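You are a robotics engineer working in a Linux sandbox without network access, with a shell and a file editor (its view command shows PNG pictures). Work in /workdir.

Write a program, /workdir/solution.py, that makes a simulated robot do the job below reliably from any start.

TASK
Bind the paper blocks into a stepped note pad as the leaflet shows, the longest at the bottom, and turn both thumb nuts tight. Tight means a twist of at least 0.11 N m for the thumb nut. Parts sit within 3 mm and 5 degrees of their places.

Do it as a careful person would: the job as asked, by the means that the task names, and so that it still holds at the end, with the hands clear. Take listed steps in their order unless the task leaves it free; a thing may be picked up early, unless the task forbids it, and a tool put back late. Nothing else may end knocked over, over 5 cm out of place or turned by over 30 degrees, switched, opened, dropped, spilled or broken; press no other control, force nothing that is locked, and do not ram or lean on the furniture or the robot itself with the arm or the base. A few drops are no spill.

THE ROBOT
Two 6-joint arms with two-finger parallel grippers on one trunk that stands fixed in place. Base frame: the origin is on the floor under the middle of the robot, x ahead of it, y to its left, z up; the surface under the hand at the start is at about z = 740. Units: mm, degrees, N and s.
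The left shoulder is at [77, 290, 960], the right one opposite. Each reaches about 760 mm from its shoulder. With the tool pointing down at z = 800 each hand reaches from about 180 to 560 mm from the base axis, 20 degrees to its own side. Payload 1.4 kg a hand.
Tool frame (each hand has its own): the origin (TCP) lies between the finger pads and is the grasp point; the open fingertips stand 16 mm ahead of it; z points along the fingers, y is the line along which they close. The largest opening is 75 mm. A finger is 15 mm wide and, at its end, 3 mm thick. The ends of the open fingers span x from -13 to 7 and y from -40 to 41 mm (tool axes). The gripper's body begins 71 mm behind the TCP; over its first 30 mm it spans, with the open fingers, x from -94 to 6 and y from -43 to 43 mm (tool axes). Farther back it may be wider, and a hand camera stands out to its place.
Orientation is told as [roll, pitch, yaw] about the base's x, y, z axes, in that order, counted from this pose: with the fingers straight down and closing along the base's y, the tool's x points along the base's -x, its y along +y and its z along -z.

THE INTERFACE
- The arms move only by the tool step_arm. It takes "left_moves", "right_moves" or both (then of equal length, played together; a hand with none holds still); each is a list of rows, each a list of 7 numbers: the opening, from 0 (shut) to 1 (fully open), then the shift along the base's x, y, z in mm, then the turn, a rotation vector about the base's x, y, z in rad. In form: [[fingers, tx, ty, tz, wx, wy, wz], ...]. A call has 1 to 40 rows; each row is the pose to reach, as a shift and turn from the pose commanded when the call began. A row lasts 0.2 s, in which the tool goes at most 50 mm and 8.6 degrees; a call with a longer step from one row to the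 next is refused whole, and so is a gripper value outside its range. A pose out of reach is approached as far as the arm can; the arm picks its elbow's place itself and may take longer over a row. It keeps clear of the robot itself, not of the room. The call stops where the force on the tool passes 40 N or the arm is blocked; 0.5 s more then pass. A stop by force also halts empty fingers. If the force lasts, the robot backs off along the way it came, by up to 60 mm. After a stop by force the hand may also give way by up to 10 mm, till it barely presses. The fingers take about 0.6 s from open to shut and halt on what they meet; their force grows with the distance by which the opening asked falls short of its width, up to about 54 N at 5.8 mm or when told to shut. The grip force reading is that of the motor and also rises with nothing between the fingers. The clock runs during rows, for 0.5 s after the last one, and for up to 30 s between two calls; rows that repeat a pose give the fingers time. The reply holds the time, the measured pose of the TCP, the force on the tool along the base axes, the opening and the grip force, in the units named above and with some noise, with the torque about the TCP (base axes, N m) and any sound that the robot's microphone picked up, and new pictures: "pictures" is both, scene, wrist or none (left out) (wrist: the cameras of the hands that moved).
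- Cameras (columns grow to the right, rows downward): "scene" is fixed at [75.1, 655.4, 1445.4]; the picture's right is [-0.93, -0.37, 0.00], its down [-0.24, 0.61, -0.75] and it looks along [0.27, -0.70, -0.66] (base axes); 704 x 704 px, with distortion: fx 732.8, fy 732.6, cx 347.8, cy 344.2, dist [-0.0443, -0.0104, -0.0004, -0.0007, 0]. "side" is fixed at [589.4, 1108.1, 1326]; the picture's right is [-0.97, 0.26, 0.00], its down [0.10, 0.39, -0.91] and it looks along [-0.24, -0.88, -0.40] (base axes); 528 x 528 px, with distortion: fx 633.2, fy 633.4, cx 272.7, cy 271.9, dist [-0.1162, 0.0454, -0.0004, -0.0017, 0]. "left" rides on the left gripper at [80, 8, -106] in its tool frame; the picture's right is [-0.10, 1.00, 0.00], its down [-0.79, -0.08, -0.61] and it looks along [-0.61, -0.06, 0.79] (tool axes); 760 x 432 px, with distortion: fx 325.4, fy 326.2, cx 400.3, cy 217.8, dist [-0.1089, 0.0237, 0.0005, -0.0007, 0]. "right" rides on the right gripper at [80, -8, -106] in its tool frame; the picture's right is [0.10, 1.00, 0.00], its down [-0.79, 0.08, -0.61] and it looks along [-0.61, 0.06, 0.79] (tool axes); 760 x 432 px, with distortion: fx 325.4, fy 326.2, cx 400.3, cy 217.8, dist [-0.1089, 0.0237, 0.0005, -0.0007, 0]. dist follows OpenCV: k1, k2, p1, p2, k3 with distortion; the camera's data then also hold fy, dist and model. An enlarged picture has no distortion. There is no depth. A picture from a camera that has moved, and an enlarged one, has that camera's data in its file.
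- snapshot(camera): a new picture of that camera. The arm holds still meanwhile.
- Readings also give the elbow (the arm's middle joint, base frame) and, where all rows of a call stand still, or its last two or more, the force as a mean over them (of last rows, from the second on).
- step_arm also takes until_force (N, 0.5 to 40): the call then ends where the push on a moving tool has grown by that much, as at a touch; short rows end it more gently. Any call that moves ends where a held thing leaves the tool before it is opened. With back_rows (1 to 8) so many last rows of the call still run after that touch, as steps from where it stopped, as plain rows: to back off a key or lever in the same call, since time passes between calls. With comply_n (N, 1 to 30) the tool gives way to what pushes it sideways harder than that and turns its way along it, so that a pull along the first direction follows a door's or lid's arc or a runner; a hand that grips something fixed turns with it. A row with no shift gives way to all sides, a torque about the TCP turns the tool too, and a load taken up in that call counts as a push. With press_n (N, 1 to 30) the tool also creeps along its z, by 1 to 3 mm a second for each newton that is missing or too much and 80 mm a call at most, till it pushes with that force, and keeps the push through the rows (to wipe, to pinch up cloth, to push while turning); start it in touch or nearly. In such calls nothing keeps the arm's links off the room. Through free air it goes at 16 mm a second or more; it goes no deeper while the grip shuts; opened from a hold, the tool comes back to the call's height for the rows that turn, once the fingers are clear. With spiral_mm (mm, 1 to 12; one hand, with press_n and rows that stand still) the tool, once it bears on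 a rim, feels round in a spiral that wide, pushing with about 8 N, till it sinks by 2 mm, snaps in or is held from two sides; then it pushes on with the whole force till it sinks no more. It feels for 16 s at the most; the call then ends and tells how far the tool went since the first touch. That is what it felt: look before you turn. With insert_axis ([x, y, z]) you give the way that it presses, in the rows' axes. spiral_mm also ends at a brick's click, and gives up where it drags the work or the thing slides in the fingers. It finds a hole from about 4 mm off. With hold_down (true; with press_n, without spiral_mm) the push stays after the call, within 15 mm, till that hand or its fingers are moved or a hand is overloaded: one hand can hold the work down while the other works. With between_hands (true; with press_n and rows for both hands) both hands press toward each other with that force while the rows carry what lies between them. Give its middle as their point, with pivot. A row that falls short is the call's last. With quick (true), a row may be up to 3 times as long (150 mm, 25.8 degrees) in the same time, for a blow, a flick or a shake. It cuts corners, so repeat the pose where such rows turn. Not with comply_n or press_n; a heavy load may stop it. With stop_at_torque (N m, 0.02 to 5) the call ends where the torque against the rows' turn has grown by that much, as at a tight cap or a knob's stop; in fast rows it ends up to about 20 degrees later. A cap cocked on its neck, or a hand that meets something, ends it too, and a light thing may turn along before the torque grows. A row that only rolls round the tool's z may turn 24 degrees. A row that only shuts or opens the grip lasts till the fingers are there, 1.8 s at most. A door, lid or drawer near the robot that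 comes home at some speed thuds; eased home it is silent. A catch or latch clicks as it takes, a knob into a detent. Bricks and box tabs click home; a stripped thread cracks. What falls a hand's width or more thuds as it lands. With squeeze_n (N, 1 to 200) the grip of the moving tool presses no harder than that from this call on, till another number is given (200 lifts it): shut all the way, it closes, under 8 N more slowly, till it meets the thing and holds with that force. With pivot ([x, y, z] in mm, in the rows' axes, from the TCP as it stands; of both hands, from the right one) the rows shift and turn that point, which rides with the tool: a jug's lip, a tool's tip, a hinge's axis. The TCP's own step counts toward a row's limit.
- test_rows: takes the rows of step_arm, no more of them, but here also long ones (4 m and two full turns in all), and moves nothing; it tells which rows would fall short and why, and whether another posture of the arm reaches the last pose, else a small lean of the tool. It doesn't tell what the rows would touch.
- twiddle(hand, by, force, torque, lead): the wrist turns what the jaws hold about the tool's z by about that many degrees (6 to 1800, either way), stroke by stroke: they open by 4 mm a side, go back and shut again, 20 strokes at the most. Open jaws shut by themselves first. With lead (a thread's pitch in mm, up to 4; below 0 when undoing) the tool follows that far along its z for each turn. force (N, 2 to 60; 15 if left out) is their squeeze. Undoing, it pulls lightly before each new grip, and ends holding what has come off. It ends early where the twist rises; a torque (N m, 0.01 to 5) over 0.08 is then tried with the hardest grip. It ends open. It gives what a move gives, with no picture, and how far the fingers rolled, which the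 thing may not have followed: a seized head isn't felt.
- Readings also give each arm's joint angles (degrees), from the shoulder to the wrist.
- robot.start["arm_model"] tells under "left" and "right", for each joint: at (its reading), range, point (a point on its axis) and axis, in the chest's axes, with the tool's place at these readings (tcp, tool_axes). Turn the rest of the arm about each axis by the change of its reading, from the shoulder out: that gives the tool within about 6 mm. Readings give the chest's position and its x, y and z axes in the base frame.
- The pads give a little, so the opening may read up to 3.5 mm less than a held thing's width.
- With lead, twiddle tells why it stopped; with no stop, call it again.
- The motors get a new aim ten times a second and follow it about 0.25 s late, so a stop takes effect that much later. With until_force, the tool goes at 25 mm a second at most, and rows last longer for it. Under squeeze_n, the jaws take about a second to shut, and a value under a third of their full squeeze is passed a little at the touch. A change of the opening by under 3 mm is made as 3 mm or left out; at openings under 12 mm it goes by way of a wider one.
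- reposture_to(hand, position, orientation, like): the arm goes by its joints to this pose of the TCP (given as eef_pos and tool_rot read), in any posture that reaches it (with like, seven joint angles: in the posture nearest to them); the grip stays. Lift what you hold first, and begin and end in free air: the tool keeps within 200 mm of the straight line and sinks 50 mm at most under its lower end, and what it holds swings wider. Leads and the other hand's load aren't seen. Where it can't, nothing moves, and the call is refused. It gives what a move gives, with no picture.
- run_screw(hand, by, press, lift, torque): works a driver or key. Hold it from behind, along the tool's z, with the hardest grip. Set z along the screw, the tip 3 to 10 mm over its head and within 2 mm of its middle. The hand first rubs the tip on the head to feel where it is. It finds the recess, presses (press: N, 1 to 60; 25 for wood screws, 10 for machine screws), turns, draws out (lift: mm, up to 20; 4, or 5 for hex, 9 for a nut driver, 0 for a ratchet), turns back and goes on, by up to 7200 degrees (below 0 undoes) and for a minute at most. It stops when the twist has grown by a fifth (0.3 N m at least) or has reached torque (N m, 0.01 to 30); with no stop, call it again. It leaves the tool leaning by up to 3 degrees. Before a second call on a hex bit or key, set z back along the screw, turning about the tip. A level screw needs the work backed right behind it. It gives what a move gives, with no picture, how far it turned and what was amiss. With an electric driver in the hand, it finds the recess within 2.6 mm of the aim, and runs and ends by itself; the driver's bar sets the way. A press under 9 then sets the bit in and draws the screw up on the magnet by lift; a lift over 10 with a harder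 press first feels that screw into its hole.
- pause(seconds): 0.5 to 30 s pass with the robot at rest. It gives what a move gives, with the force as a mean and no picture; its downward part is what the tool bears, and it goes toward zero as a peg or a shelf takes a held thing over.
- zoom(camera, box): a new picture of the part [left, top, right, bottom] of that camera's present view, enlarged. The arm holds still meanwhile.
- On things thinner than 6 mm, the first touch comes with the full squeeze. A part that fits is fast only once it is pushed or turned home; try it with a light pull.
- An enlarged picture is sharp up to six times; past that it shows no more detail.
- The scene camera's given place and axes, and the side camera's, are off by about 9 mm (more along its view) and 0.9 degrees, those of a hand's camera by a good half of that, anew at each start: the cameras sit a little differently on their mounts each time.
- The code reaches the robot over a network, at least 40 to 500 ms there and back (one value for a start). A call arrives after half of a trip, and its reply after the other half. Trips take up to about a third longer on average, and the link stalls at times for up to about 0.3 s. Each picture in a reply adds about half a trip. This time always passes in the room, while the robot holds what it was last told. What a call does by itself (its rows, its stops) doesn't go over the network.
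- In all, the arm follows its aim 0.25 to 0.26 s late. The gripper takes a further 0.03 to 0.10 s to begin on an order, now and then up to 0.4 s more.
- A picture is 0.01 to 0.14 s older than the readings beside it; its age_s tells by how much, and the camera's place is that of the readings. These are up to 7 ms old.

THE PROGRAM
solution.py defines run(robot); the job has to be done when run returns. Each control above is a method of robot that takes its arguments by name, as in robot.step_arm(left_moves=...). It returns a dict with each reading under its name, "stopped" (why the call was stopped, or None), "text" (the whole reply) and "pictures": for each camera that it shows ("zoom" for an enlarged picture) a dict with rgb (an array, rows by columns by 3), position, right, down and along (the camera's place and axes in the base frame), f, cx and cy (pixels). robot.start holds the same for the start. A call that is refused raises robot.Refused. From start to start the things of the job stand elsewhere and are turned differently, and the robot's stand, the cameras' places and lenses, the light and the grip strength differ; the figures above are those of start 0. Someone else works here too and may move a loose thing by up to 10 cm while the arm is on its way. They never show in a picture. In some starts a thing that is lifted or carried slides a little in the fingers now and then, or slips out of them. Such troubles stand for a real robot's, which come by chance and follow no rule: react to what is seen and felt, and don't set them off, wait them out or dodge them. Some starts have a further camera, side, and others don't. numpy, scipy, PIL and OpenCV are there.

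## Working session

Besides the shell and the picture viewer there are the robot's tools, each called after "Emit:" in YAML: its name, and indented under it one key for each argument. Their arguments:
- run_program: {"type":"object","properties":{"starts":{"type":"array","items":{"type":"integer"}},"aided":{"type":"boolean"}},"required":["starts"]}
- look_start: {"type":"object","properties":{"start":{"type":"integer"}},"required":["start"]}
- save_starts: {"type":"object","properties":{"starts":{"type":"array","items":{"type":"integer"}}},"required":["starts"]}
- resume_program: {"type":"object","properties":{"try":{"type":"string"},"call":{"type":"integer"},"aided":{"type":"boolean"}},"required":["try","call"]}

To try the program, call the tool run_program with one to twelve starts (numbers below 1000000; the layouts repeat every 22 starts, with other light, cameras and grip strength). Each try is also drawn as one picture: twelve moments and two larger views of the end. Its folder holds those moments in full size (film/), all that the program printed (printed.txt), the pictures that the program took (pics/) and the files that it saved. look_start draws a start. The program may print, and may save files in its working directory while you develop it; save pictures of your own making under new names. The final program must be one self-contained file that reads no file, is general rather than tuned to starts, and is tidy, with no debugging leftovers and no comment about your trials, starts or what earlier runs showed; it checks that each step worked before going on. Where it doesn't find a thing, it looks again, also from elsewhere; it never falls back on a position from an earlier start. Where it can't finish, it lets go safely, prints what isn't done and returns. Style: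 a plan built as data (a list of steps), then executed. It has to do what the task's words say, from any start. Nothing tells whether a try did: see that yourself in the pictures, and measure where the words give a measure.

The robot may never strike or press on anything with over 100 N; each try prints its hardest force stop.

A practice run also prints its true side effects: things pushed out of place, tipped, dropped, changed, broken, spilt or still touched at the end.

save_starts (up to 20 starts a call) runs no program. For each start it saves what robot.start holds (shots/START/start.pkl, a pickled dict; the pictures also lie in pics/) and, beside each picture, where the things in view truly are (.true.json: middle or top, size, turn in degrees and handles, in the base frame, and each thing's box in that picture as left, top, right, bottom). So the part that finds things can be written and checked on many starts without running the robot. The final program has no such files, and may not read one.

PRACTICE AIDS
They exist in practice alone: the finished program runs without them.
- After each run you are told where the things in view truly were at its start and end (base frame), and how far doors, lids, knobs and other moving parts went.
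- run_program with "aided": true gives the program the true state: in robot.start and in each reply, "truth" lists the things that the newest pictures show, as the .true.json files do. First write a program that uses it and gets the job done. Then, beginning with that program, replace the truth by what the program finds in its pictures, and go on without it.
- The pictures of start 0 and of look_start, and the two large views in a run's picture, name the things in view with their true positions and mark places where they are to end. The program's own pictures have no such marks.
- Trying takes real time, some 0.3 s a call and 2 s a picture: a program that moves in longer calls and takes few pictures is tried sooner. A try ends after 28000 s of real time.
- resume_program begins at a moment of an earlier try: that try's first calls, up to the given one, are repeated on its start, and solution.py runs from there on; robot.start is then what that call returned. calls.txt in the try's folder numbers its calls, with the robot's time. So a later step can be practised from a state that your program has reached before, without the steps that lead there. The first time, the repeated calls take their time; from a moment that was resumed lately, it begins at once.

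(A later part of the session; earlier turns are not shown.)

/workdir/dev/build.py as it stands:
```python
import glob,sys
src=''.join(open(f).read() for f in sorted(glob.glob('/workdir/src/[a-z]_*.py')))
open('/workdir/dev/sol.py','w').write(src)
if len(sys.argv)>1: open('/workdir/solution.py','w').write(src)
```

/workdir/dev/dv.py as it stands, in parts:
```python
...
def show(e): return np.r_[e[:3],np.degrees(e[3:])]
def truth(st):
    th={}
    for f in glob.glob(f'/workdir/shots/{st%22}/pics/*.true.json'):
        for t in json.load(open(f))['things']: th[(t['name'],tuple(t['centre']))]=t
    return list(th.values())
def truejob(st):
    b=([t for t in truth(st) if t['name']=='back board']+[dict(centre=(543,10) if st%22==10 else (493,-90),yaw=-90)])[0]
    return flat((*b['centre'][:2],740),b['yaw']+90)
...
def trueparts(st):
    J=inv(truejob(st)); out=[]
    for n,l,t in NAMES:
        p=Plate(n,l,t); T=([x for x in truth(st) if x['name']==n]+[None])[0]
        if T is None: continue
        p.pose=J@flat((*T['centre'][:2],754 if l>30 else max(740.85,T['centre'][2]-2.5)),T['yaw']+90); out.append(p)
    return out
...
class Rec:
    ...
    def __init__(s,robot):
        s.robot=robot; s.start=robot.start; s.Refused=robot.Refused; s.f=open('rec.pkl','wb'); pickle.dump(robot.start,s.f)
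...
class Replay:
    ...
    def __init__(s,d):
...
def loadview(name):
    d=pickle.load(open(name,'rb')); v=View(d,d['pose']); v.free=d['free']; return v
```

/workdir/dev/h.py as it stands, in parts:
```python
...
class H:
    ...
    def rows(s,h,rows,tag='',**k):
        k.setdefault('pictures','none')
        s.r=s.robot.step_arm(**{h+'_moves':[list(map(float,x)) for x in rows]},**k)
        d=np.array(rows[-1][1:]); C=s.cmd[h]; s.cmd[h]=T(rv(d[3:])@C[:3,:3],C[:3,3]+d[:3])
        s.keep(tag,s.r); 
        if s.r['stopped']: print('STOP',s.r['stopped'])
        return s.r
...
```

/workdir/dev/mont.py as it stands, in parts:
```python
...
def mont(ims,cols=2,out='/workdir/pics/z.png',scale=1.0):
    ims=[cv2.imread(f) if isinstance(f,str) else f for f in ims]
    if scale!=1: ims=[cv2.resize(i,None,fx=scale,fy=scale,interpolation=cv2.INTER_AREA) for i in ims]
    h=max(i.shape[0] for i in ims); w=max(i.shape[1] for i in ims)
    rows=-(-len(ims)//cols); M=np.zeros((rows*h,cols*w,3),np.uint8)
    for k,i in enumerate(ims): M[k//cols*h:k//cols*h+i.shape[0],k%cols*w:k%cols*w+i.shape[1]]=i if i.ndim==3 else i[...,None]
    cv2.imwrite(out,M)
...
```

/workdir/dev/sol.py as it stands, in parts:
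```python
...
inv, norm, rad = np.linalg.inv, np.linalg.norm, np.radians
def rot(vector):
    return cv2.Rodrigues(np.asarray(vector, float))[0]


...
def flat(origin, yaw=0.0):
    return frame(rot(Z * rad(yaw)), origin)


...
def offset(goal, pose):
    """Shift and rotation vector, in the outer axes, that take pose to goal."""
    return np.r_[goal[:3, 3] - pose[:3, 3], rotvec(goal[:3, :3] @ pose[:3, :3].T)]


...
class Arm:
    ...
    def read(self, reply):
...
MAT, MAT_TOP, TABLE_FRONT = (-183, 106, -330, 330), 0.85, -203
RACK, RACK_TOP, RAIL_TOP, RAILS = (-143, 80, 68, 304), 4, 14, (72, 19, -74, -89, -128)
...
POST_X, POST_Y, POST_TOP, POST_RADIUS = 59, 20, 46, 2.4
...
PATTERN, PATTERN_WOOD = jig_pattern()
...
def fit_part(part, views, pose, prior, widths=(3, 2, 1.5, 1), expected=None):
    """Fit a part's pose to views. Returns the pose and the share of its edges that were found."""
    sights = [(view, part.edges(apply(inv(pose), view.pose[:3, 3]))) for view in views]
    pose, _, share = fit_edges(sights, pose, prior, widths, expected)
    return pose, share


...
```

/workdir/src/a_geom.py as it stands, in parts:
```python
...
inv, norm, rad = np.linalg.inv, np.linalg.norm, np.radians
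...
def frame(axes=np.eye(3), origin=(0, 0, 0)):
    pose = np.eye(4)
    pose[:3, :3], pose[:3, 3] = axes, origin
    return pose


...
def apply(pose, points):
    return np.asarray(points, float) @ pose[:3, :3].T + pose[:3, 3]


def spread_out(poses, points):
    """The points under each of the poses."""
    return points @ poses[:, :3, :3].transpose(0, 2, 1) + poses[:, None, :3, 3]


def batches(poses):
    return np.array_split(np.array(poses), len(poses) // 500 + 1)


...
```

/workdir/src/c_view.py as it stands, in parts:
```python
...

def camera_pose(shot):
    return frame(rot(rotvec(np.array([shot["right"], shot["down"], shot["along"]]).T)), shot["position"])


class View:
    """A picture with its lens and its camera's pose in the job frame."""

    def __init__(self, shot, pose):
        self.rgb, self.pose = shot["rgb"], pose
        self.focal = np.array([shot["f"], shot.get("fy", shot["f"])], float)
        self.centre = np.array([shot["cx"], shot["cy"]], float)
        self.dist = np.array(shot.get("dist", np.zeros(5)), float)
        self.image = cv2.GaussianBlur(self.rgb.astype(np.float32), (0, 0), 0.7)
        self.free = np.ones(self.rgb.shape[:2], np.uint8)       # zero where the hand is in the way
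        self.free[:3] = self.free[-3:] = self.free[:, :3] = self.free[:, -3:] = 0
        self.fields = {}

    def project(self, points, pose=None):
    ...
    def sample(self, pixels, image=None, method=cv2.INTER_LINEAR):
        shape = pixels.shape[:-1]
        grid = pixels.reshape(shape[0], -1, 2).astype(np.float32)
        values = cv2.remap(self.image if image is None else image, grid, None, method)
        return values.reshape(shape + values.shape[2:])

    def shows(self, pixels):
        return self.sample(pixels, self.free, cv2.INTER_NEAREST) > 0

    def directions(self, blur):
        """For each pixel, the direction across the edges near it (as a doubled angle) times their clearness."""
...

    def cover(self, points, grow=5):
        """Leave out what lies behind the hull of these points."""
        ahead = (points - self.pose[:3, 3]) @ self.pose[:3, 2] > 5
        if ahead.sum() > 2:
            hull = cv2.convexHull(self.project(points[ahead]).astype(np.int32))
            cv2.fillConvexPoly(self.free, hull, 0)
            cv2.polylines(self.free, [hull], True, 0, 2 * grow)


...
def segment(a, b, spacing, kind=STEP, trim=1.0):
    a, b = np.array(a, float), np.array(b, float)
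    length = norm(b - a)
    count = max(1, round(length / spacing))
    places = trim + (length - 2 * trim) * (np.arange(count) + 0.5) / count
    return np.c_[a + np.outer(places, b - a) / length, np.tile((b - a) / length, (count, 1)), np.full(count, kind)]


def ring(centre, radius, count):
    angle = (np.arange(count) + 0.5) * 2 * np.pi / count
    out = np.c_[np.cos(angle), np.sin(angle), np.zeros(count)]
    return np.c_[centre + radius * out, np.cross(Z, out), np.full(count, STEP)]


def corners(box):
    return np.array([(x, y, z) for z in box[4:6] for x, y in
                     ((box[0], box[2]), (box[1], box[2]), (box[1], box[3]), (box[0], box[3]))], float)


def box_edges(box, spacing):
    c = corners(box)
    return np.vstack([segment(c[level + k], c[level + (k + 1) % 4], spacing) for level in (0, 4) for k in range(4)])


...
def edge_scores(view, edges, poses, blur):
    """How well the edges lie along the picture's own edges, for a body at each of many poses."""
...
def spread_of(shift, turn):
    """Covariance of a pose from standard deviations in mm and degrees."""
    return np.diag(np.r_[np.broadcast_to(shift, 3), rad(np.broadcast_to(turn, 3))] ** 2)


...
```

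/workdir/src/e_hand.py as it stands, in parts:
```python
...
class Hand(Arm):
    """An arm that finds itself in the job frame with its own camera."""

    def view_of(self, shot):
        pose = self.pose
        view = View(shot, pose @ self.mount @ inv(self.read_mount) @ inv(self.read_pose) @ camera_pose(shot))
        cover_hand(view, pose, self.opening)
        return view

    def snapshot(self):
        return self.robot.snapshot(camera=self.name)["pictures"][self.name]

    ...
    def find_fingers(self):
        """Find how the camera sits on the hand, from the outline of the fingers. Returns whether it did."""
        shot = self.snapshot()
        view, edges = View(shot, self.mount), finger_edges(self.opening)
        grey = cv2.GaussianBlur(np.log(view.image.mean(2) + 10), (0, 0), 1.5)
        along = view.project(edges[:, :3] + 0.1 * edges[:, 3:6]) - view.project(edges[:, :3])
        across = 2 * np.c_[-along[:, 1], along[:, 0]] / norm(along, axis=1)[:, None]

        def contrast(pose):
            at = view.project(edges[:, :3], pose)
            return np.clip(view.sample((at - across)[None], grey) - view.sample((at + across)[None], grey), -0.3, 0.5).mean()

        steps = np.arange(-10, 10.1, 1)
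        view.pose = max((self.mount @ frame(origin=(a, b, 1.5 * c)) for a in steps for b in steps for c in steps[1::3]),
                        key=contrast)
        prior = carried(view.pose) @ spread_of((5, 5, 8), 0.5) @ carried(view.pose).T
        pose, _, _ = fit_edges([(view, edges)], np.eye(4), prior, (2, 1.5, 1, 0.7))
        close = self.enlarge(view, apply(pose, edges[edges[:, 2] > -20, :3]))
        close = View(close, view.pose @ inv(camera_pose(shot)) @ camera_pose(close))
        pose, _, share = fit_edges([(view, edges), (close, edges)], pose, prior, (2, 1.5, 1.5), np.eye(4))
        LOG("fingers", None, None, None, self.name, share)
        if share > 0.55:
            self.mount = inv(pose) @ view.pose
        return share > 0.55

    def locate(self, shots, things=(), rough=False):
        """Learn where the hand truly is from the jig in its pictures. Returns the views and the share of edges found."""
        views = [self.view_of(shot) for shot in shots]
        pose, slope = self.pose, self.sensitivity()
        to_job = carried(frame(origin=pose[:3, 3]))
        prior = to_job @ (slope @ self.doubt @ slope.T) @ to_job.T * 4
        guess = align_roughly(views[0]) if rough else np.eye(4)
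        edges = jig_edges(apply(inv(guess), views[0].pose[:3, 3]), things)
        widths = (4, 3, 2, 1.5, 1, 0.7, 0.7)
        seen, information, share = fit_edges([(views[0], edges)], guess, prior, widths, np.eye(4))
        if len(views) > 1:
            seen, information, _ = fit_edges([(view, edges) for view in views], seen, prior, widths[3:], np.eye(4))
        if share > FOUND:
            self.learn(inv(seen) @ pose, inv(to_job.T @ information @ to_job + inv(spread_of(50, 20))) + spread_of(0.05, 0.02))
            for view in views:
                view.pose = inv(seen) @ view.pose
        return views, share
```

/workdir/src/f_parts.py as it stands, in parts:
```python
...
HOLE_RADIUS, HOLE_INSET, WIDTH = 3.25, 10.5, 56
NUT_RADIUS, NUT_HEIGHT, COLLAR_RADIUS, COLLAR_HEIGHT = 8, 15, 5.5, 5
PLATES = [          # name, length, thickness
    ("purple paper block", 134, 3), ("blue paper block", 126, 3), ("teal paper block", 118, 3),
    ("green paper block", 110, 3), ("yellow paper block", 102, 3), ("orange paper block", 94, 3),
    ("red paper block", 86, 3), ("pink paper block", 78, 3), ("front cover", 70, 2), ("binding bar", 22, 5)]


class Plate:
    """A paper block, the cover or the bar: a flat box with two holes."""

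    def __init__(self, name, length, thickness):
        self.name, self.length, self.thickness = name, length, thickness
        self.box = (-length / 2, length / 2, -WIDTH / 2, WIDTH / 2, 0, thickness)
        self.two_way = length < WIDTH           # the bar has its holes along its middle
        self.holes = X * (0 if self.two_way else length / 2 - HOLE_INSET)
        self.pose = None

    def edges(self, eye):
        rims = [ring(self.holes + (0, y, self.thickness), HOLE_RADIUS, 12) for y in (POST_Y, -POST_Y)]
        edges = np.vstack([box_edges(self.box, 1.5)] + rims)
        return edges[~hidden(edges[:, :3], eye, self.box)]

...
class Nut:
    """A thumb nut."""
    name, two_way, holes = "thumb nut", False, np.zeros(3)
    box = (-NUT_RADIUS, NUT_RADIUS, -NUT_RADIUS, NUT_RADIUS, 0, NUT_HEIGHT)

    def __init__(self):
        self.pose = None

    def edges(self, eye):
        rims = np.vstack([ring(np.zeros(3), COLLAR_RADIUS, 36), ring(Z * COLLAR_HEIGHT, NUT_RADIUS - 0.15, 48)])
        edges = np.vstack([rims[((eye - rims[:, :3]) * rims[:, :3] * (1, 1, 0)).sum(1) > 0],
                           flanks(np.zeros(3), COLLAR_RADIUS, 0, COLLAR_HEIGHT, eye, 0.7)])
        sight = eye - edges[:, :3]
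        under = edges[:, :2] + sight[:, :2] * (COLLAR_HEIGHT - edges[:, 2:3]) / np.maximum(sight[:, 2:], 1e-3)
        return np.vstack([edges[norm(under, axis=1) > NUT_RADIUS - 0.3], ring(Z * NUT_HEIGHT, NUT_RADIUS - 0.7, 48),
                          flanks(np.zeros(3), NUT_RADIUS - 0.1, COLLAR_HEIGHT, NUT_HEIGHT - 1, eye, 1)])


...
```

View /workdir/pics/z.png

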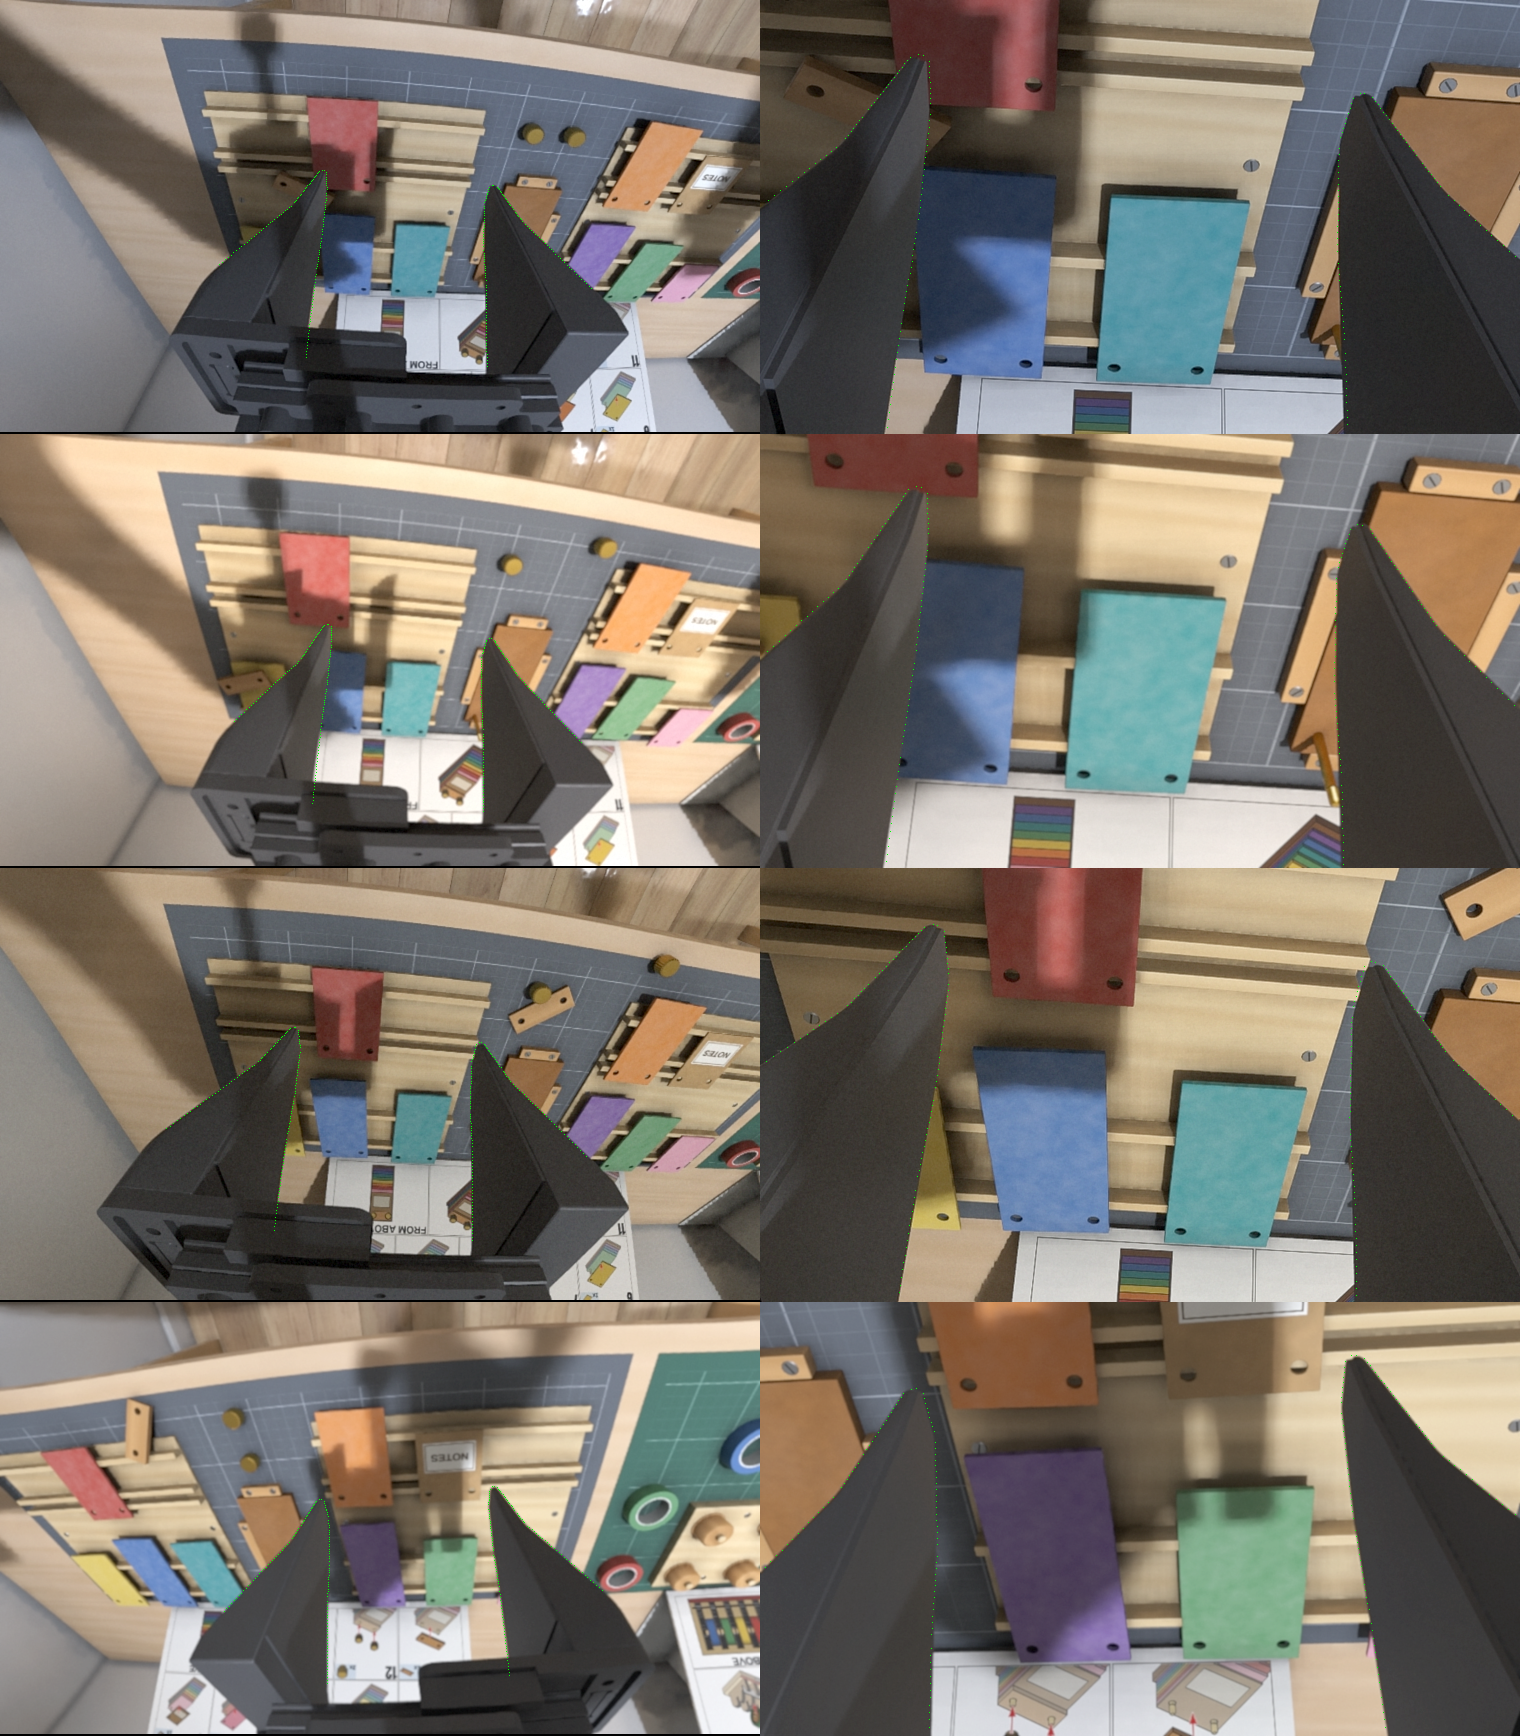

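```bash
cd /workdir; python3 - <<'E'
import re
def sub(f,a,b):
    s=open(f).read(); assert a in s,(f,a); open(f,'w').write(s.replace(a,b))
sub('src/a_geom.py','''def batches(poses):''','''def scattered(pose, steps):
    """The pose moved by each of the steps."""
    poses = np.tile(pose, (len(steps), 1, 1))
    poses[:, :3, :3] = Rotation.from_rotvec(steps[:, 3:]).as_matrix() @ pose[:3, :3]
    poses[:, :3, 3] += steps[:, :3]
    return poses


def grid(*ranges):
    return np.stack(np.meshgrid(*ranges, indexing="ij"), -1).reshape(-1, len(ranges)).astype(float)


def batches(poses):''')
sub('src/c_view.py','''    def __init__(self, shot, pose):
        self.rgb, self.pose = shot["rgb"], pose
''','''    def __init__(self, shot, pose, cast=(0, 0)):
        self.rgb, self.pose, self.cast = shot["rgb"], pose, cast
''')
sub('src/c_view.py','''    def cover(self, points, grow=5):''','''    def tints(self):
        """For each pixel, the logs of red and of blue over green, less the camera's colour cast."""
        logs = np.log(self.image + 6)
        return logs[..., ::2] - logs[..., 1:2] - np.float32(self.cast)

    def likeness(self, tint):
        """For each pixel, how like this tint it is (0 to 1), and whether it is free."""
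        if tint not in self.fields:
            width = 0.06 + 0.07 * norm(tint)
            like = np.exp(-0.5 * ((self.tints() - tint) ** 2).sum(2) / width ** 2)
            self.fields[tint] = np.dstack([like * self.free, self.free]).astype(np.float32)
        return self.fields[tint]

    def cover(self, points, grow=5):''')
sub('src/e_hand.py','''    def view_of(self, shot):
        pose = self.pose
        view = View(shot, pose @ self.mount @ inv(self.read_mount) @ inv(self.read_pose) @ camera_pose(shot))
''','''    cast = (0, 0)           # the tint of the racks' wood in this camera

    def view_of(self, shot):
        pose = self.pose
        view = View(shot, pose @ self.mount @ inv(self.read_mount) @ inv(self.read_pose) @ camera_pose(shot), self.cast)
''')
sub('src/e_hand.py','''its own camera."""

    cast''','''its own camera."""
    cast''')
sub('src/e_hand.py','''        steps = np.arange(-10, 10.1, 1)
        view.pose = max((self.mount @ frame(origin=(a, b, 1.5 * c)) for a in steps for b in steps for c in steps[1::3]),
                        key=contrast)
''','''        shifts = grid(range(-15, 16), range(-15, 16), range(-18, 19, 4))
        view.pose = max((self.read_mount @ frame(origin=shift) for shift in shifts), key=contrast)
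''')
sub('src/e_hand.py','''    def locate(self''','''    def find_cast(self, view):
        pixels = view.project(PATTERN[(PATTERN[:, 2] > 0) & (abs(PATTERN[:, 1]) > RACK[2])])
        self.cast = np.median(view.sample(pixels[None, view.shows(pixels)], view.tints())[0], 0) + view.cast

    def locate(self''')
sub('src/f_parts.py','''PLATES = [          # name, length, thickness
    ("purple paper block", 134, 3), ("blue paper block", 126, 3), ("teal paper block", 118, 3),
    ("green paper block", 110, 3), ("yellow paper block", 102, 3), ("orange paper block", 94, 3),
    ("red paper block", 86, 3), ("pink paper block", 78, 3), ("front cover", 70, 2), ("binding bar", 22, 5)]
''','''BRASS, LABEL = (0.09, -0.55), (-0.14, 0.24)         # tints are counted from that of the racks' wood
PLATES = [          # from the bottom up: name, length, thickness, tint, and whether it has a label
    ("purple paper block", 134, 3, (0.08, 0.68)), ("blue paper block", 126, 3, (-0.41, 0.62)),
    ("teal paper block", 118, 3, (-0.72, 0.30)), ("green paper block", 110, 3, (-0.51, -0.04)),
    ("yellow paper block", 102, 3, (0.02, -0.46)), ("orange paper block", 94, 3, (0.32, -0.27)),
    ("red paper block", 86, 3, (0.58, 0.19)), ("pink paper block", 78, 3, (0.19, 0.38)),
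    ("front cover", 70, 2, (0.09, -0.12), True), ("binding bar", 22, 5, (0.14, -0.17))]
''')
sub('src/f_parts.py','''    def __init__(self, name, length, thickness):
        self.name, self.length, self.thickness = name, length, thickness
''','''    def __init__(self, name, length, thickness, tint, label=False):
        self.name, self.length, self.thickness, self.pose = name, length, thickness, None
''')
sub('src/f_parts.py','''        self.pose = None

    def edges(self, eye):
        rims = [ring(self.holes''','''        self.outline = self.edges(Z * 1e4)[::3]
        face = grid(np.linspace(-1, 1, 2 if self.two_way else 7) * (length / 2 - 3.5), np.linspace(-24.5, 24.5, 7), [thickness])
        self.patches = [(tint, face)]
        if label:
            self.patches = [(tint, face[face[:, 0] > 9]), (LABEL, grid((-21, 0), (-15, -5, 5, 15), [thickness]))]
        self.around = box_edges(np.add(self.box, (-4, 4, -4, 4, thickness, 0)), 12)[:, :3]
        self.around = self.around[:len(self.around) // 2]

    def edges(self, eye):
        rims = [ring(self.holes''')
sub('src/f_parts.py','''    def __init__(self):
        self.pose = None
''','''    outline, around = ring(Z * NUT_HEIGHT, NUT_RADIUS - 0.5, 24), ring(Z * 11, NUT_RADIUS + 6, 16)[:, :3]
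    patches = [(BRASS, np.vstack([ring(Z * NUT_HEIGHT, radius, 8) for radius in (2.5, 5.5)])[:, :3])]
    pose = None
''')
sub('src/f_parts.py','''NUT_RADIUS, 0, NUT_HEIGHT)

    outline''','''NUT_RADIUS, 0, NUT_HEIGHT)
    outline''')
E
cat > src/fb_find.py <<'E'


# ---------------------------------------------------------------- finding parts

BENCH = grid(np.arange(TABLE_FRONT, 125, 3), np.arange(-450, 451, 3), [0])


def colour_seen(part, view, poses):
    """For each pose: the share of the part's top that has its colour, the share in view, and the colour around it."""
    def shares(tint, points):
        return view.sample(view.project(spread_out(poses, points)), view.likeness(tint)).mean(1)
    like, free = np.mean([shares(*patch) for patch in part.patches], 0).T
    return like, free, shares(part.patches[0][0], part.around)[:, 0]


def fitness(part, views, poses, blur):
    """How well the part's colour and outline fit the views, at each of the poses."""
    total = 0
    for view in views:
        like, free, around = np.hstack([colour_seen(part, view, batch) for batch in batches(poses)])
        total += like - 0.3 * free - around + 0.4 * (blur + 1) * edge_scores(view, part.outline, poses, blur)
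    return total


def facing(views, part, pose):
    """The views that show a fair share of the part."""
    return [view for view in views if view.shows(view.project(apply(pose, part.outline[:, :3]))).mean() > 0.4]


def candidates(part, views, count):
    """The likeliest poses of a part that lies about level anywhere on the bench."""
    tint, top = part.patches[0]
    upright = isinstance(part, Nut)
    spots, scores = BENCH + Z * (2 if upright else 14 - 7 * part.two_way), 0
    for view in views:
        size = abs(top[:, :2]).max(0).min() * view.focal[0] / view.pose[2, 3]
        like = cv2.GaussianBlur(view.likeness(part.patches[-1][0])[..., 0], (0, 0), 0.5 * size)
        scores = np.maximum(scores, view.sample(view.project(spots + Z * top[0, 2])[:, None].reshape(-1, 1, 2)[::1], like)[:, 0])
    return spots, scores
E
rm src/fb_find.py; python3 dev/build.py; python3 - <<'E'
import sys; sys.path.insert(0,'/workdir/dev')
from dv import *
ims=[]
for f in ('2_3','7_2','18_0'):
    v=loadview(f'/workdir/views/{f}.pkl'); h=type('H',(),{})(); Hand.find_cast(h,v); v.cast=h.cast
    ims+=[v.rgb[...,::-1],np.dstack([v.likeness(t)[...,0]*255 for t in (LABEL,PLATES[-1][3],BRASS)]).astype(np.uint8)]
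mont(ims)
E
```

```text
(no output)
```

View /workdir/pics/z.png

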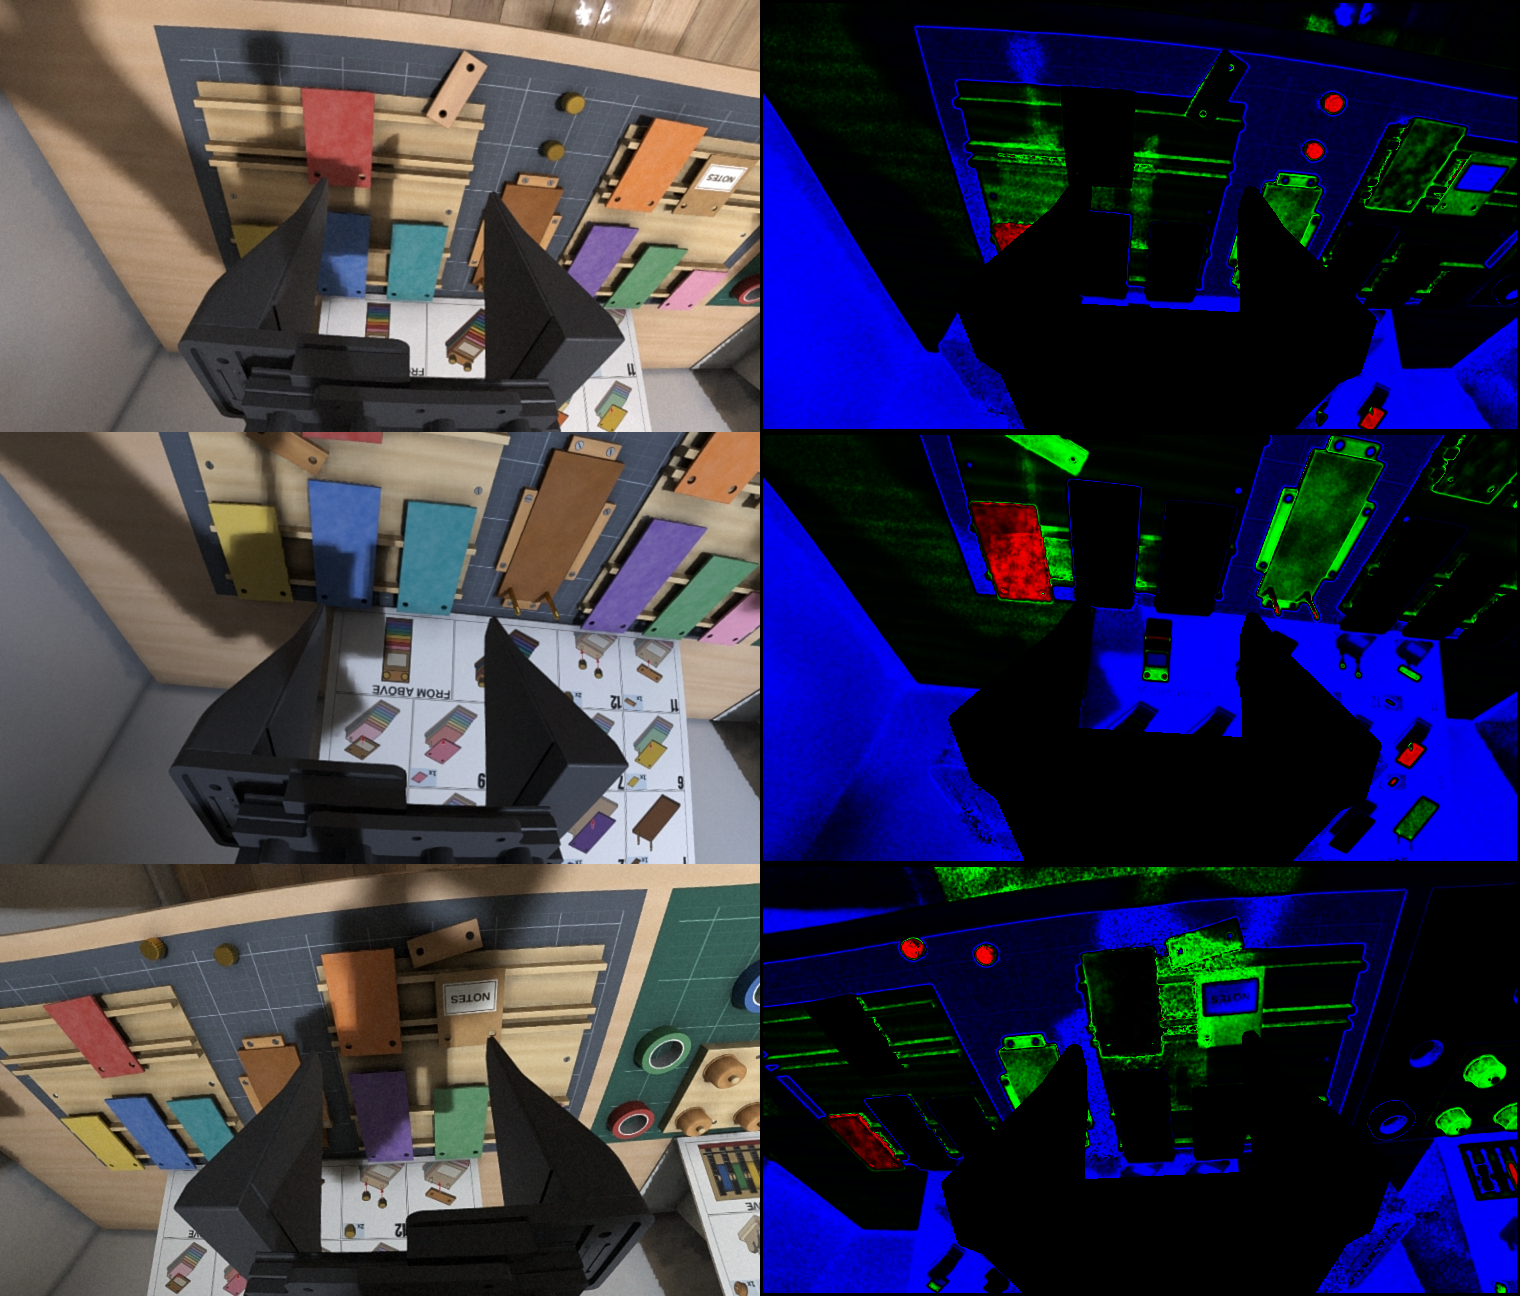

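```bash
cd /workdir; python3 - <<'E'
def sub(f,a,b):
    s=open(f).read(); assert a in s,(f,a); open(f,'w').write(s.replace(a,b))
sub('src/c_view.py','''        """For each pixel, how like this tint it is (0 to 1), and whether it is free."""
        if tint not in self.fields:
            width = 0.06 + 0.07 * norm(tint)
            like = np.exp(-0.5 * ((self.tints() - tint) ** 2).sum(2) / width ** 2)
''','''        """For each pixel, how like this tint it is (0 to 1), be it under a sheen, and whether it is free."""
        if tint not in self.fields:
            away, paler = self.tints() - np.float32(tint), np.subtract(WHITE, tint) + 1e-6
            away = away - np.clip(away @ paler / (paler @ paler), 0, 0.3)[..., None] * paler
            like = np.exp(-0.5 * (away ** 2).sum(2) / (0.06 + 0.06 * norm(tint)) ** 2)
''')
sub('src/c_view.py','''def camera_pose(shot):''','''WHITE = (-0.14, 0.24)       # tints are counted from that of the racks' wood


def camera_pose(shot):''')
sub('src/f_parts.py','''BRASS, LABEL = (0.09, -0.55), (-0.14, 0.24)         # tints are counted from that of the racks' wood''','BRASS = (0.09, -0.56)')
sub('src/f_parts.py','(LABEL, grid','(WHITE, grid')
sub('src/f_parts.py','''        self.outline = self.edges(Z * 1e4)[::3]
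''','''        top = corners(self.box)[4:]
        self.rims = np.vstack([ring(self.holes + (0, y, thickness), HOLE_RADIUS, 12) for y in (POST_Y, -POST_Y)])
        self.outline = np.vstack([segment(top[k - 1], top[k], norm(top[k] - top[k - 1]) / 12) for k in range(4)] + [self.rims])
''')
sub('src/f_parts.py','''        rims = [ring(self.holes + (0, y, self.thickness), HOLE_RADIUS, 12) for y in (POST_Y, -POST_Y)]
        edges = np.vstack([box_edges(self.box, 1.5)] + rims)
''','''        edges = np.vstack([box_edges(self.box, 1.5), self.rims])
''')
sub('src/f_parts.py','''        self.around = box_edges(np.add(self.box, (-4, 4, -4, 4, thickness, 0)), 12)[:, :3]
        self.around = self.around[:len(self.around) // 2]
''','''        self.around = self.outline[:48:2, :3] + 4 * np.cross(self.outline[:48:2, 3:6], Z)
        self.headings = range(0, 180 if self.two_way else 360, 6)
''')
sub('src/f_parts.py','''    pose = None

    def edges(self, eye):
        rims = np.vstack([ring(np.zeros(3), COLLAR''','''    headings, thickness, pose = [0], NUT_HEIGHT, None

    def edges(self, eye):
        rims = np.vstack([ring(np.zeros(3), COLLAR''')
E
cat > src/f_search.py <<'E'


# ---------------------------------------------------------------- finding parts

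PITCH, SEARCH_LEVEL = 1.5, 14
BENCH = np.stack(np.meshgrid(np.arange(TABLE_FRONT - 10, 135, PITCH), np.arange(-460, 460, PITCH), [SEARCH_LEVEL]), -1)[:, :, 0]


def from_above(view):
    """The view redrawn on a level grid over the bench: x along the columns, y along the rows."""
    if "above" not in view.fields:
        pixels = view.project(BENCH)
        plan = View(dict(rgb=view.sample(pixels), f=1, cx=0, cy=0), None, view.cast)
        plan.free = cv2.erode(view.shows(pixels).astype(np.uint8), np.ones((3, 3)))
        view.fields["above"] = plan
    return view.fields["above"]


def gathered(image, points, weights=1.0):
    """For each pixel of a picture from above, the weighted mean of the picture at these points about it."""
    cells = np.round(points[:, :2] / PITCH).astype(int)
    reach = abs(cells).max(0)
    kernel = np.zeros(2 * reach[::-1] + 1, np.float32)
    np.add.at(kernel, tuple((cells + reach).T[::-1]), weights / len(points))
    return cv2.filter2D(image, -1, kernel, borderType=cv2.BORDER_CONSTANT)


def candidates(part, view, count):
    """The likeliest poses of a part that lies about level anywhere in the view."""
    plan, scores = from_above(view), []
    field = plan.directions(1.2)
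    for heading in part.headings:
        turn = rot(Z * rad(heading)).T
        at, (dx, dy, _) = part.outline[:, :3] @ turn, (part.outline[:, 3:6] @ turn).T
        score = 2 * (gathered(field[..., 0], at, dy * dy - dx * dx) - gathered(field[..., 1], at, 2 * dx * dy))
        score += sum(gathered(plan.likeness(tint)[..., 0], points @ turn) for tint, points in part.patches) / len(part.patches)
        scores.append(score - 0.5 * gathered(plan.likeness(part.patches[0][0])[..., 0], part.around @ turn))
    best, which, poses = np.max(scores, 0), np.argmax(scores, 0), []
    for _ in range(count):
        cell = np.unravel_index(np.argmax(best), best.shape)
        poses.append((best[cell], flat(BENCH[cell] - Z * part.thickness, part.headings[which[cell]])))
        best[norm(BENCH - BENCH[cell], axis=2) < 14] = -1
    return poses


def colour_seen(part, view, poses):
    """For each pose: the share of the part's top that has its colour, the share in view, and the colour around it."""
    def shares(tint, points):
        return view.sample(view.project(spread_out(poses, points)), view.likeness(tint)).mean(1)
    like, free = np.mean([shares(*patch) for patch in part.patches], 0).T
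    return like, free, shares(part.patches[0][0], part.around)[:, 0]


def fitness(part, views, poses, blur):
    """How well the part's colour and outline fit the views, at each of the poses."""
    total = 0
    for view in views:
        like, free, around = colour_seen(part, view, poses)
        total += like - 0.3 * free - 0.5 * around + (blur + 1) * edge_scores(view, part.outline, poses, blur)
    return total


def hunt(part, views, pose, eye, shift, depth, lean):
    """Narrow in on a part from a rough pose, by drawing poses about the best ones so far."""
    sight = (eye - pose[:3, 3]) / (eye - pose[:3, 3])[2]
    spread = spread_of((shift, shift, 0.1), (lean, lean, shift * (len(part.headings) > 1)))
    spread[:3, :3] += depth ** 2 * np.outer(sight, sight)
    middle, chance = np.zeros(6), np.random.default_rng(0)
    for blur in (3, 3, 2, 2, 1.5, 1.5, 1, 1):
        steps = chance.multivariate_normal(middle, spread, 250)
        best = steps[np.argsort(-fitness(part, views, scattered(pose, steps), blur))[:20]]
        spread = 0.25 * spread + (best - middle).T @ (best - middle) / len(best)
        middle = best[:10].mean(0)
    return scattered(pose, middle[None])[0]


def in_sight(part, view, pose):
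    """The share of the part's outline that the view shows."""
    return view.shows(view.project(apply(pose, part.outline[:, :3]))).mean()
E
python3 dev/build.py; cat > dev/s1.py <<'E'
from dv import *
def getviews(st):
    V=[loadview(f) for f in sorted(glob.glob(f'/workdir/views/{st}_*.pkl'))]
    for a,b in ((0,1),(3,2)):
        h=type('H',(),{})(); Hand.find_cast(h,V[a]); V[a].cast=V[b].cast=h.cast
    return V
def tnuts(st): return [apply(inv(truejob(st)),np.r_[t['centre'][:2],740.85]) for t in truth(st) if t['name']=='thumb nut']
def tpos(st,p): 
    if p.name=='thumb nut': return tnuts(st)
    return [apply(inv(truejob(st)),np.array(t['centre'],float)) for t in truth(st) if t['name']==p.name]
STS=[2,3,4,6,7,8,9,10,11,12,16,17,18,21]
if __name__=='__main__':
  for st in STS:
    V=getviews(st); t0=time.time(); out=[]
    for p in [Plate(*r) for r in PLATES[4:6]+PLATES[8:]]+[Nut()]:
        C=sorted([c for v in V for c in candidates(p,v,5)],key=lambda c:-c[0]); T=tpos(st,p)
        ok=[min(norm((c[1][:3,3]-t)[:2]) for t in T)<12 for c in C]
        out.append(p.name[:4]+' '+''.join('X' if o else '.' for o in ok[:8])+' %.2f/%.2f'%(max([c[0] for c,o in zip(C,ok) if o]+[0]),max(c[0] for c,o in zip(C,ok) if not o)))
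    print(st,'%.0fs'%(time.time()-t0),' | '.join(out),flush=True)
E
sed -i 's/^    th={}$/    th={}/' dev/dv.py; cd dev; python3 s1.py
```

```text
2 35s yell XXXX.... 1.98/1.08 | oran XX....X. 1.89/1.34 | fron X....... 1.43/1.21 | bind .X...X.. 1.45/1.45 | thum XXXX.... 2.35/1.49
3 33s yell XXX..X.. 1.73/1.17 | oran XXX..... 1.89/1.36 | fron XXX..... 1.35/1.11 | bind XXX..... 2.01/1.33 | thum XXXXXX.. 2.29/1.37
4 32s yell XXX.XX.. 1.92/1.32 | oran XXX..... 1.88/1.31 | fron X....... 1.27/1.11 | bind X.XX.... 1.66/1.59 | thum XXXX.... 2.33/1.34
6 36s yell XXX.X... 1.92/1.21 | oran XX.X.... 1.89/1.34 | fron X..X.... 1.34/0.99 | bind ........ 1.19/1.67 | thum XXXX.... 2.34/1.44
7 35s yell XXXX...X 2.02/1.14 | oran XX....X. 1.92/1.37 | fron .XX..... 1.18/1.19 | bind ........ 0.00/1.71 | thum XXXX.... 2.37/1.31
8 33s yell XXXX.... 1.88/1.10 | oran XX....X. 1.88/1.32 | fron ........ 0.00/0.93 | bind ...X.X.. 1.35/1.52 | thum XXXX.... 2.29/1.47
9 35s yell XXX.X... 1.88/1.14 | oran XX....X. 1.85/1.32 | fron .X...... 0.98/0.99 | bind .X....X. 1.51/1.69 | thum XXXX.... 2.33/1.38
10 32s yell XXXXX... 2.01/1.14 | oran XX...X.. 1.88/1.35 | fron X.X..... 1.30/1.10 | bind X....... 1.49/1.42 | thum XXXX.... 2.33/1.36
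11 35s yell XXXX.... 1.88/1.17 | oran XX....X. 1.88/1.33 | fron X....... 1.35/1.07 | bind ........ 1.21/1.48 | thum XXXXXX.. 2.37/1.33
12 36s yell XXXX.X.. 1.94/1.12 | oran XX....X. 1.90/1.38 | fron XX...... 1.39/1.03 | bind XXXX.... 2.14/1.48 | thum XXXX.... 2.35/1.41
16 36s yell XXXX..X. 1.73/1.02 | oran XX....X. 1.88/1.32 | fron X....... 1.38/1.13 | bind XX...... 1.81/1.58 | thum XXXX.... 2.39/1.46
17 37s yell XXXXX... 1.87/1.04 | oran XX....X. 1.90/1.33 | fron X....... 1.43/1.03 | bind XX...... 2.16/1.46 | thum XXXX.... 2.27/1.46
18 36s yell XXX....X 1.97/1.14 | oran XX..X... 1.90/1.25 | fron X....... 1.38/1.16 | bind XX...... 1.68/1.50 | thum XXXX.... 2.33/1.52
21 31s yell XXXX.X.. 1.96/1.14 | oran XX....X. 1.89/1.35 | fron X..X.... 1.36/1.00 | bind XX...... 1.66/1.47 | thum XXXX.... 2.38/1.40
```

```bash
cd /workdir/dev; cat > s2.py <<'E'
from s1 import *
ims=[]
for st,name in ((8,8),(9,8),(6,9),(7,9),(11,9),(8,9),(9,9),(2,9)):
    V=getviews(st); p=Plate(*PLATES[name]); t=tpos(st,p)[0]
    for v in V:
        c=v.project(t[None])[0].astype(int); im=cv2.copyMakeBorder((255*(v.rgb[...,::-1]/255.)**.7).astype(np.uint8),200,200,200,200,0)
        c=np.clip(c,-130,[890,560])+200
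        ims.append(cv2.resize(im[c[1]-48:c[1]+48,c[0]-48:c[0]+48],None,fx=2,fy=2,interpolation=cv2.INTER_CUBIC))
mont(ims,cols=8)
E
python3 s2.py
```

```text
(no output)
```

View /workdir/pics/z.png

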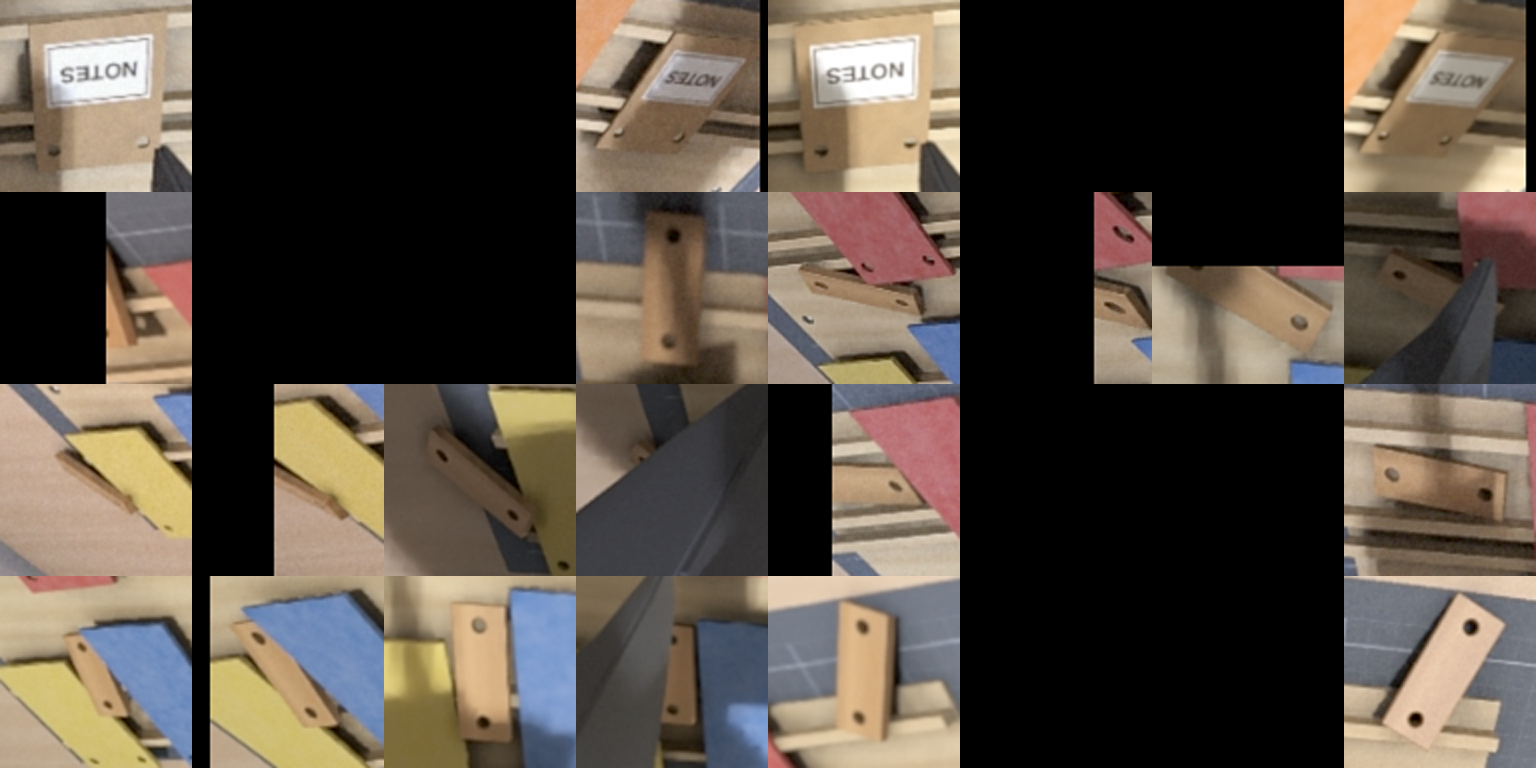

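```bash
cd /workdir/dev; cat > s3.py <<'E'
from s1 import *
# rectified mean picture of the cover
acc=[]
for st in STS:
    v=getviews(st)[0]; p=Plate(*PLATES[8]); P=[q for q in trueparts(st) if q.name==p.name][0]
    pose,sh=fit_part(p,[v],P.pose,spread_of((2,2,.3),(.3,.3,2)),(3,2,1.5,1,.7))
    g=np.stack(np.meshgrid(np.arange(-40,40,.125),np.arange(-35,35,.125),[2]),-1)[:,:,0]
    im=v.sample(v.project(apply(pose,g)),v.rgb.astype(np.float32),cv2.INTER_CUBIC); acc.append(im/np.median(im))
    print(st,'%.2f'%sh,show(offset(pose,P.pose)),np.array(colour_seen(p,v,pose[None])).ravel(), v.cast)
m=np.median(acc,0); m=(m/m.max()*255).astype(np.uint8)[...,::-1].copy()
for x in range(-40,40,5): m[:12,(x+40)*8]=(0,0,255)
for y in range(-35,35,5): m[(y+35)*8,:12]=(0,0,255)
mont([m],cols=1)
gr=np.median(acc,0).mean(2); 
for prof,o in ((gr[280+100:280+130].mean(0),-40),(gr[:,320-160:320-150].mean(1),-35)):
    d=np.gradient(prof); print([(k/8+o,round(d[k]*8,2)) for k in range(1,len(d)-1) if abs(d[k])>0.008 and abs(d[k])>=abs(d[k-1]) and abs(d[k])>abs(d[k+1])])
E
python3 s3.py
```

```text
Traceback (most recent call last):
  File "/workdir/dev/s3.py", line 5, in <module>
    v=getviews(st)[0]; p=Plate(*PLATES[8]); P=[q for q in trueparts(st) if q.name==p.name][0]
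                                                          ~~~~~~~~~^^^^
  File "/workdir/dev/dv.py", line 28, in trueparts
    p=Plate(n,l,t); T=([x for x in truth(st) if x['name']==n]+[None])[0]
TypeError: Plate.__init__() missing 1 required positional argument: 'tint'
```

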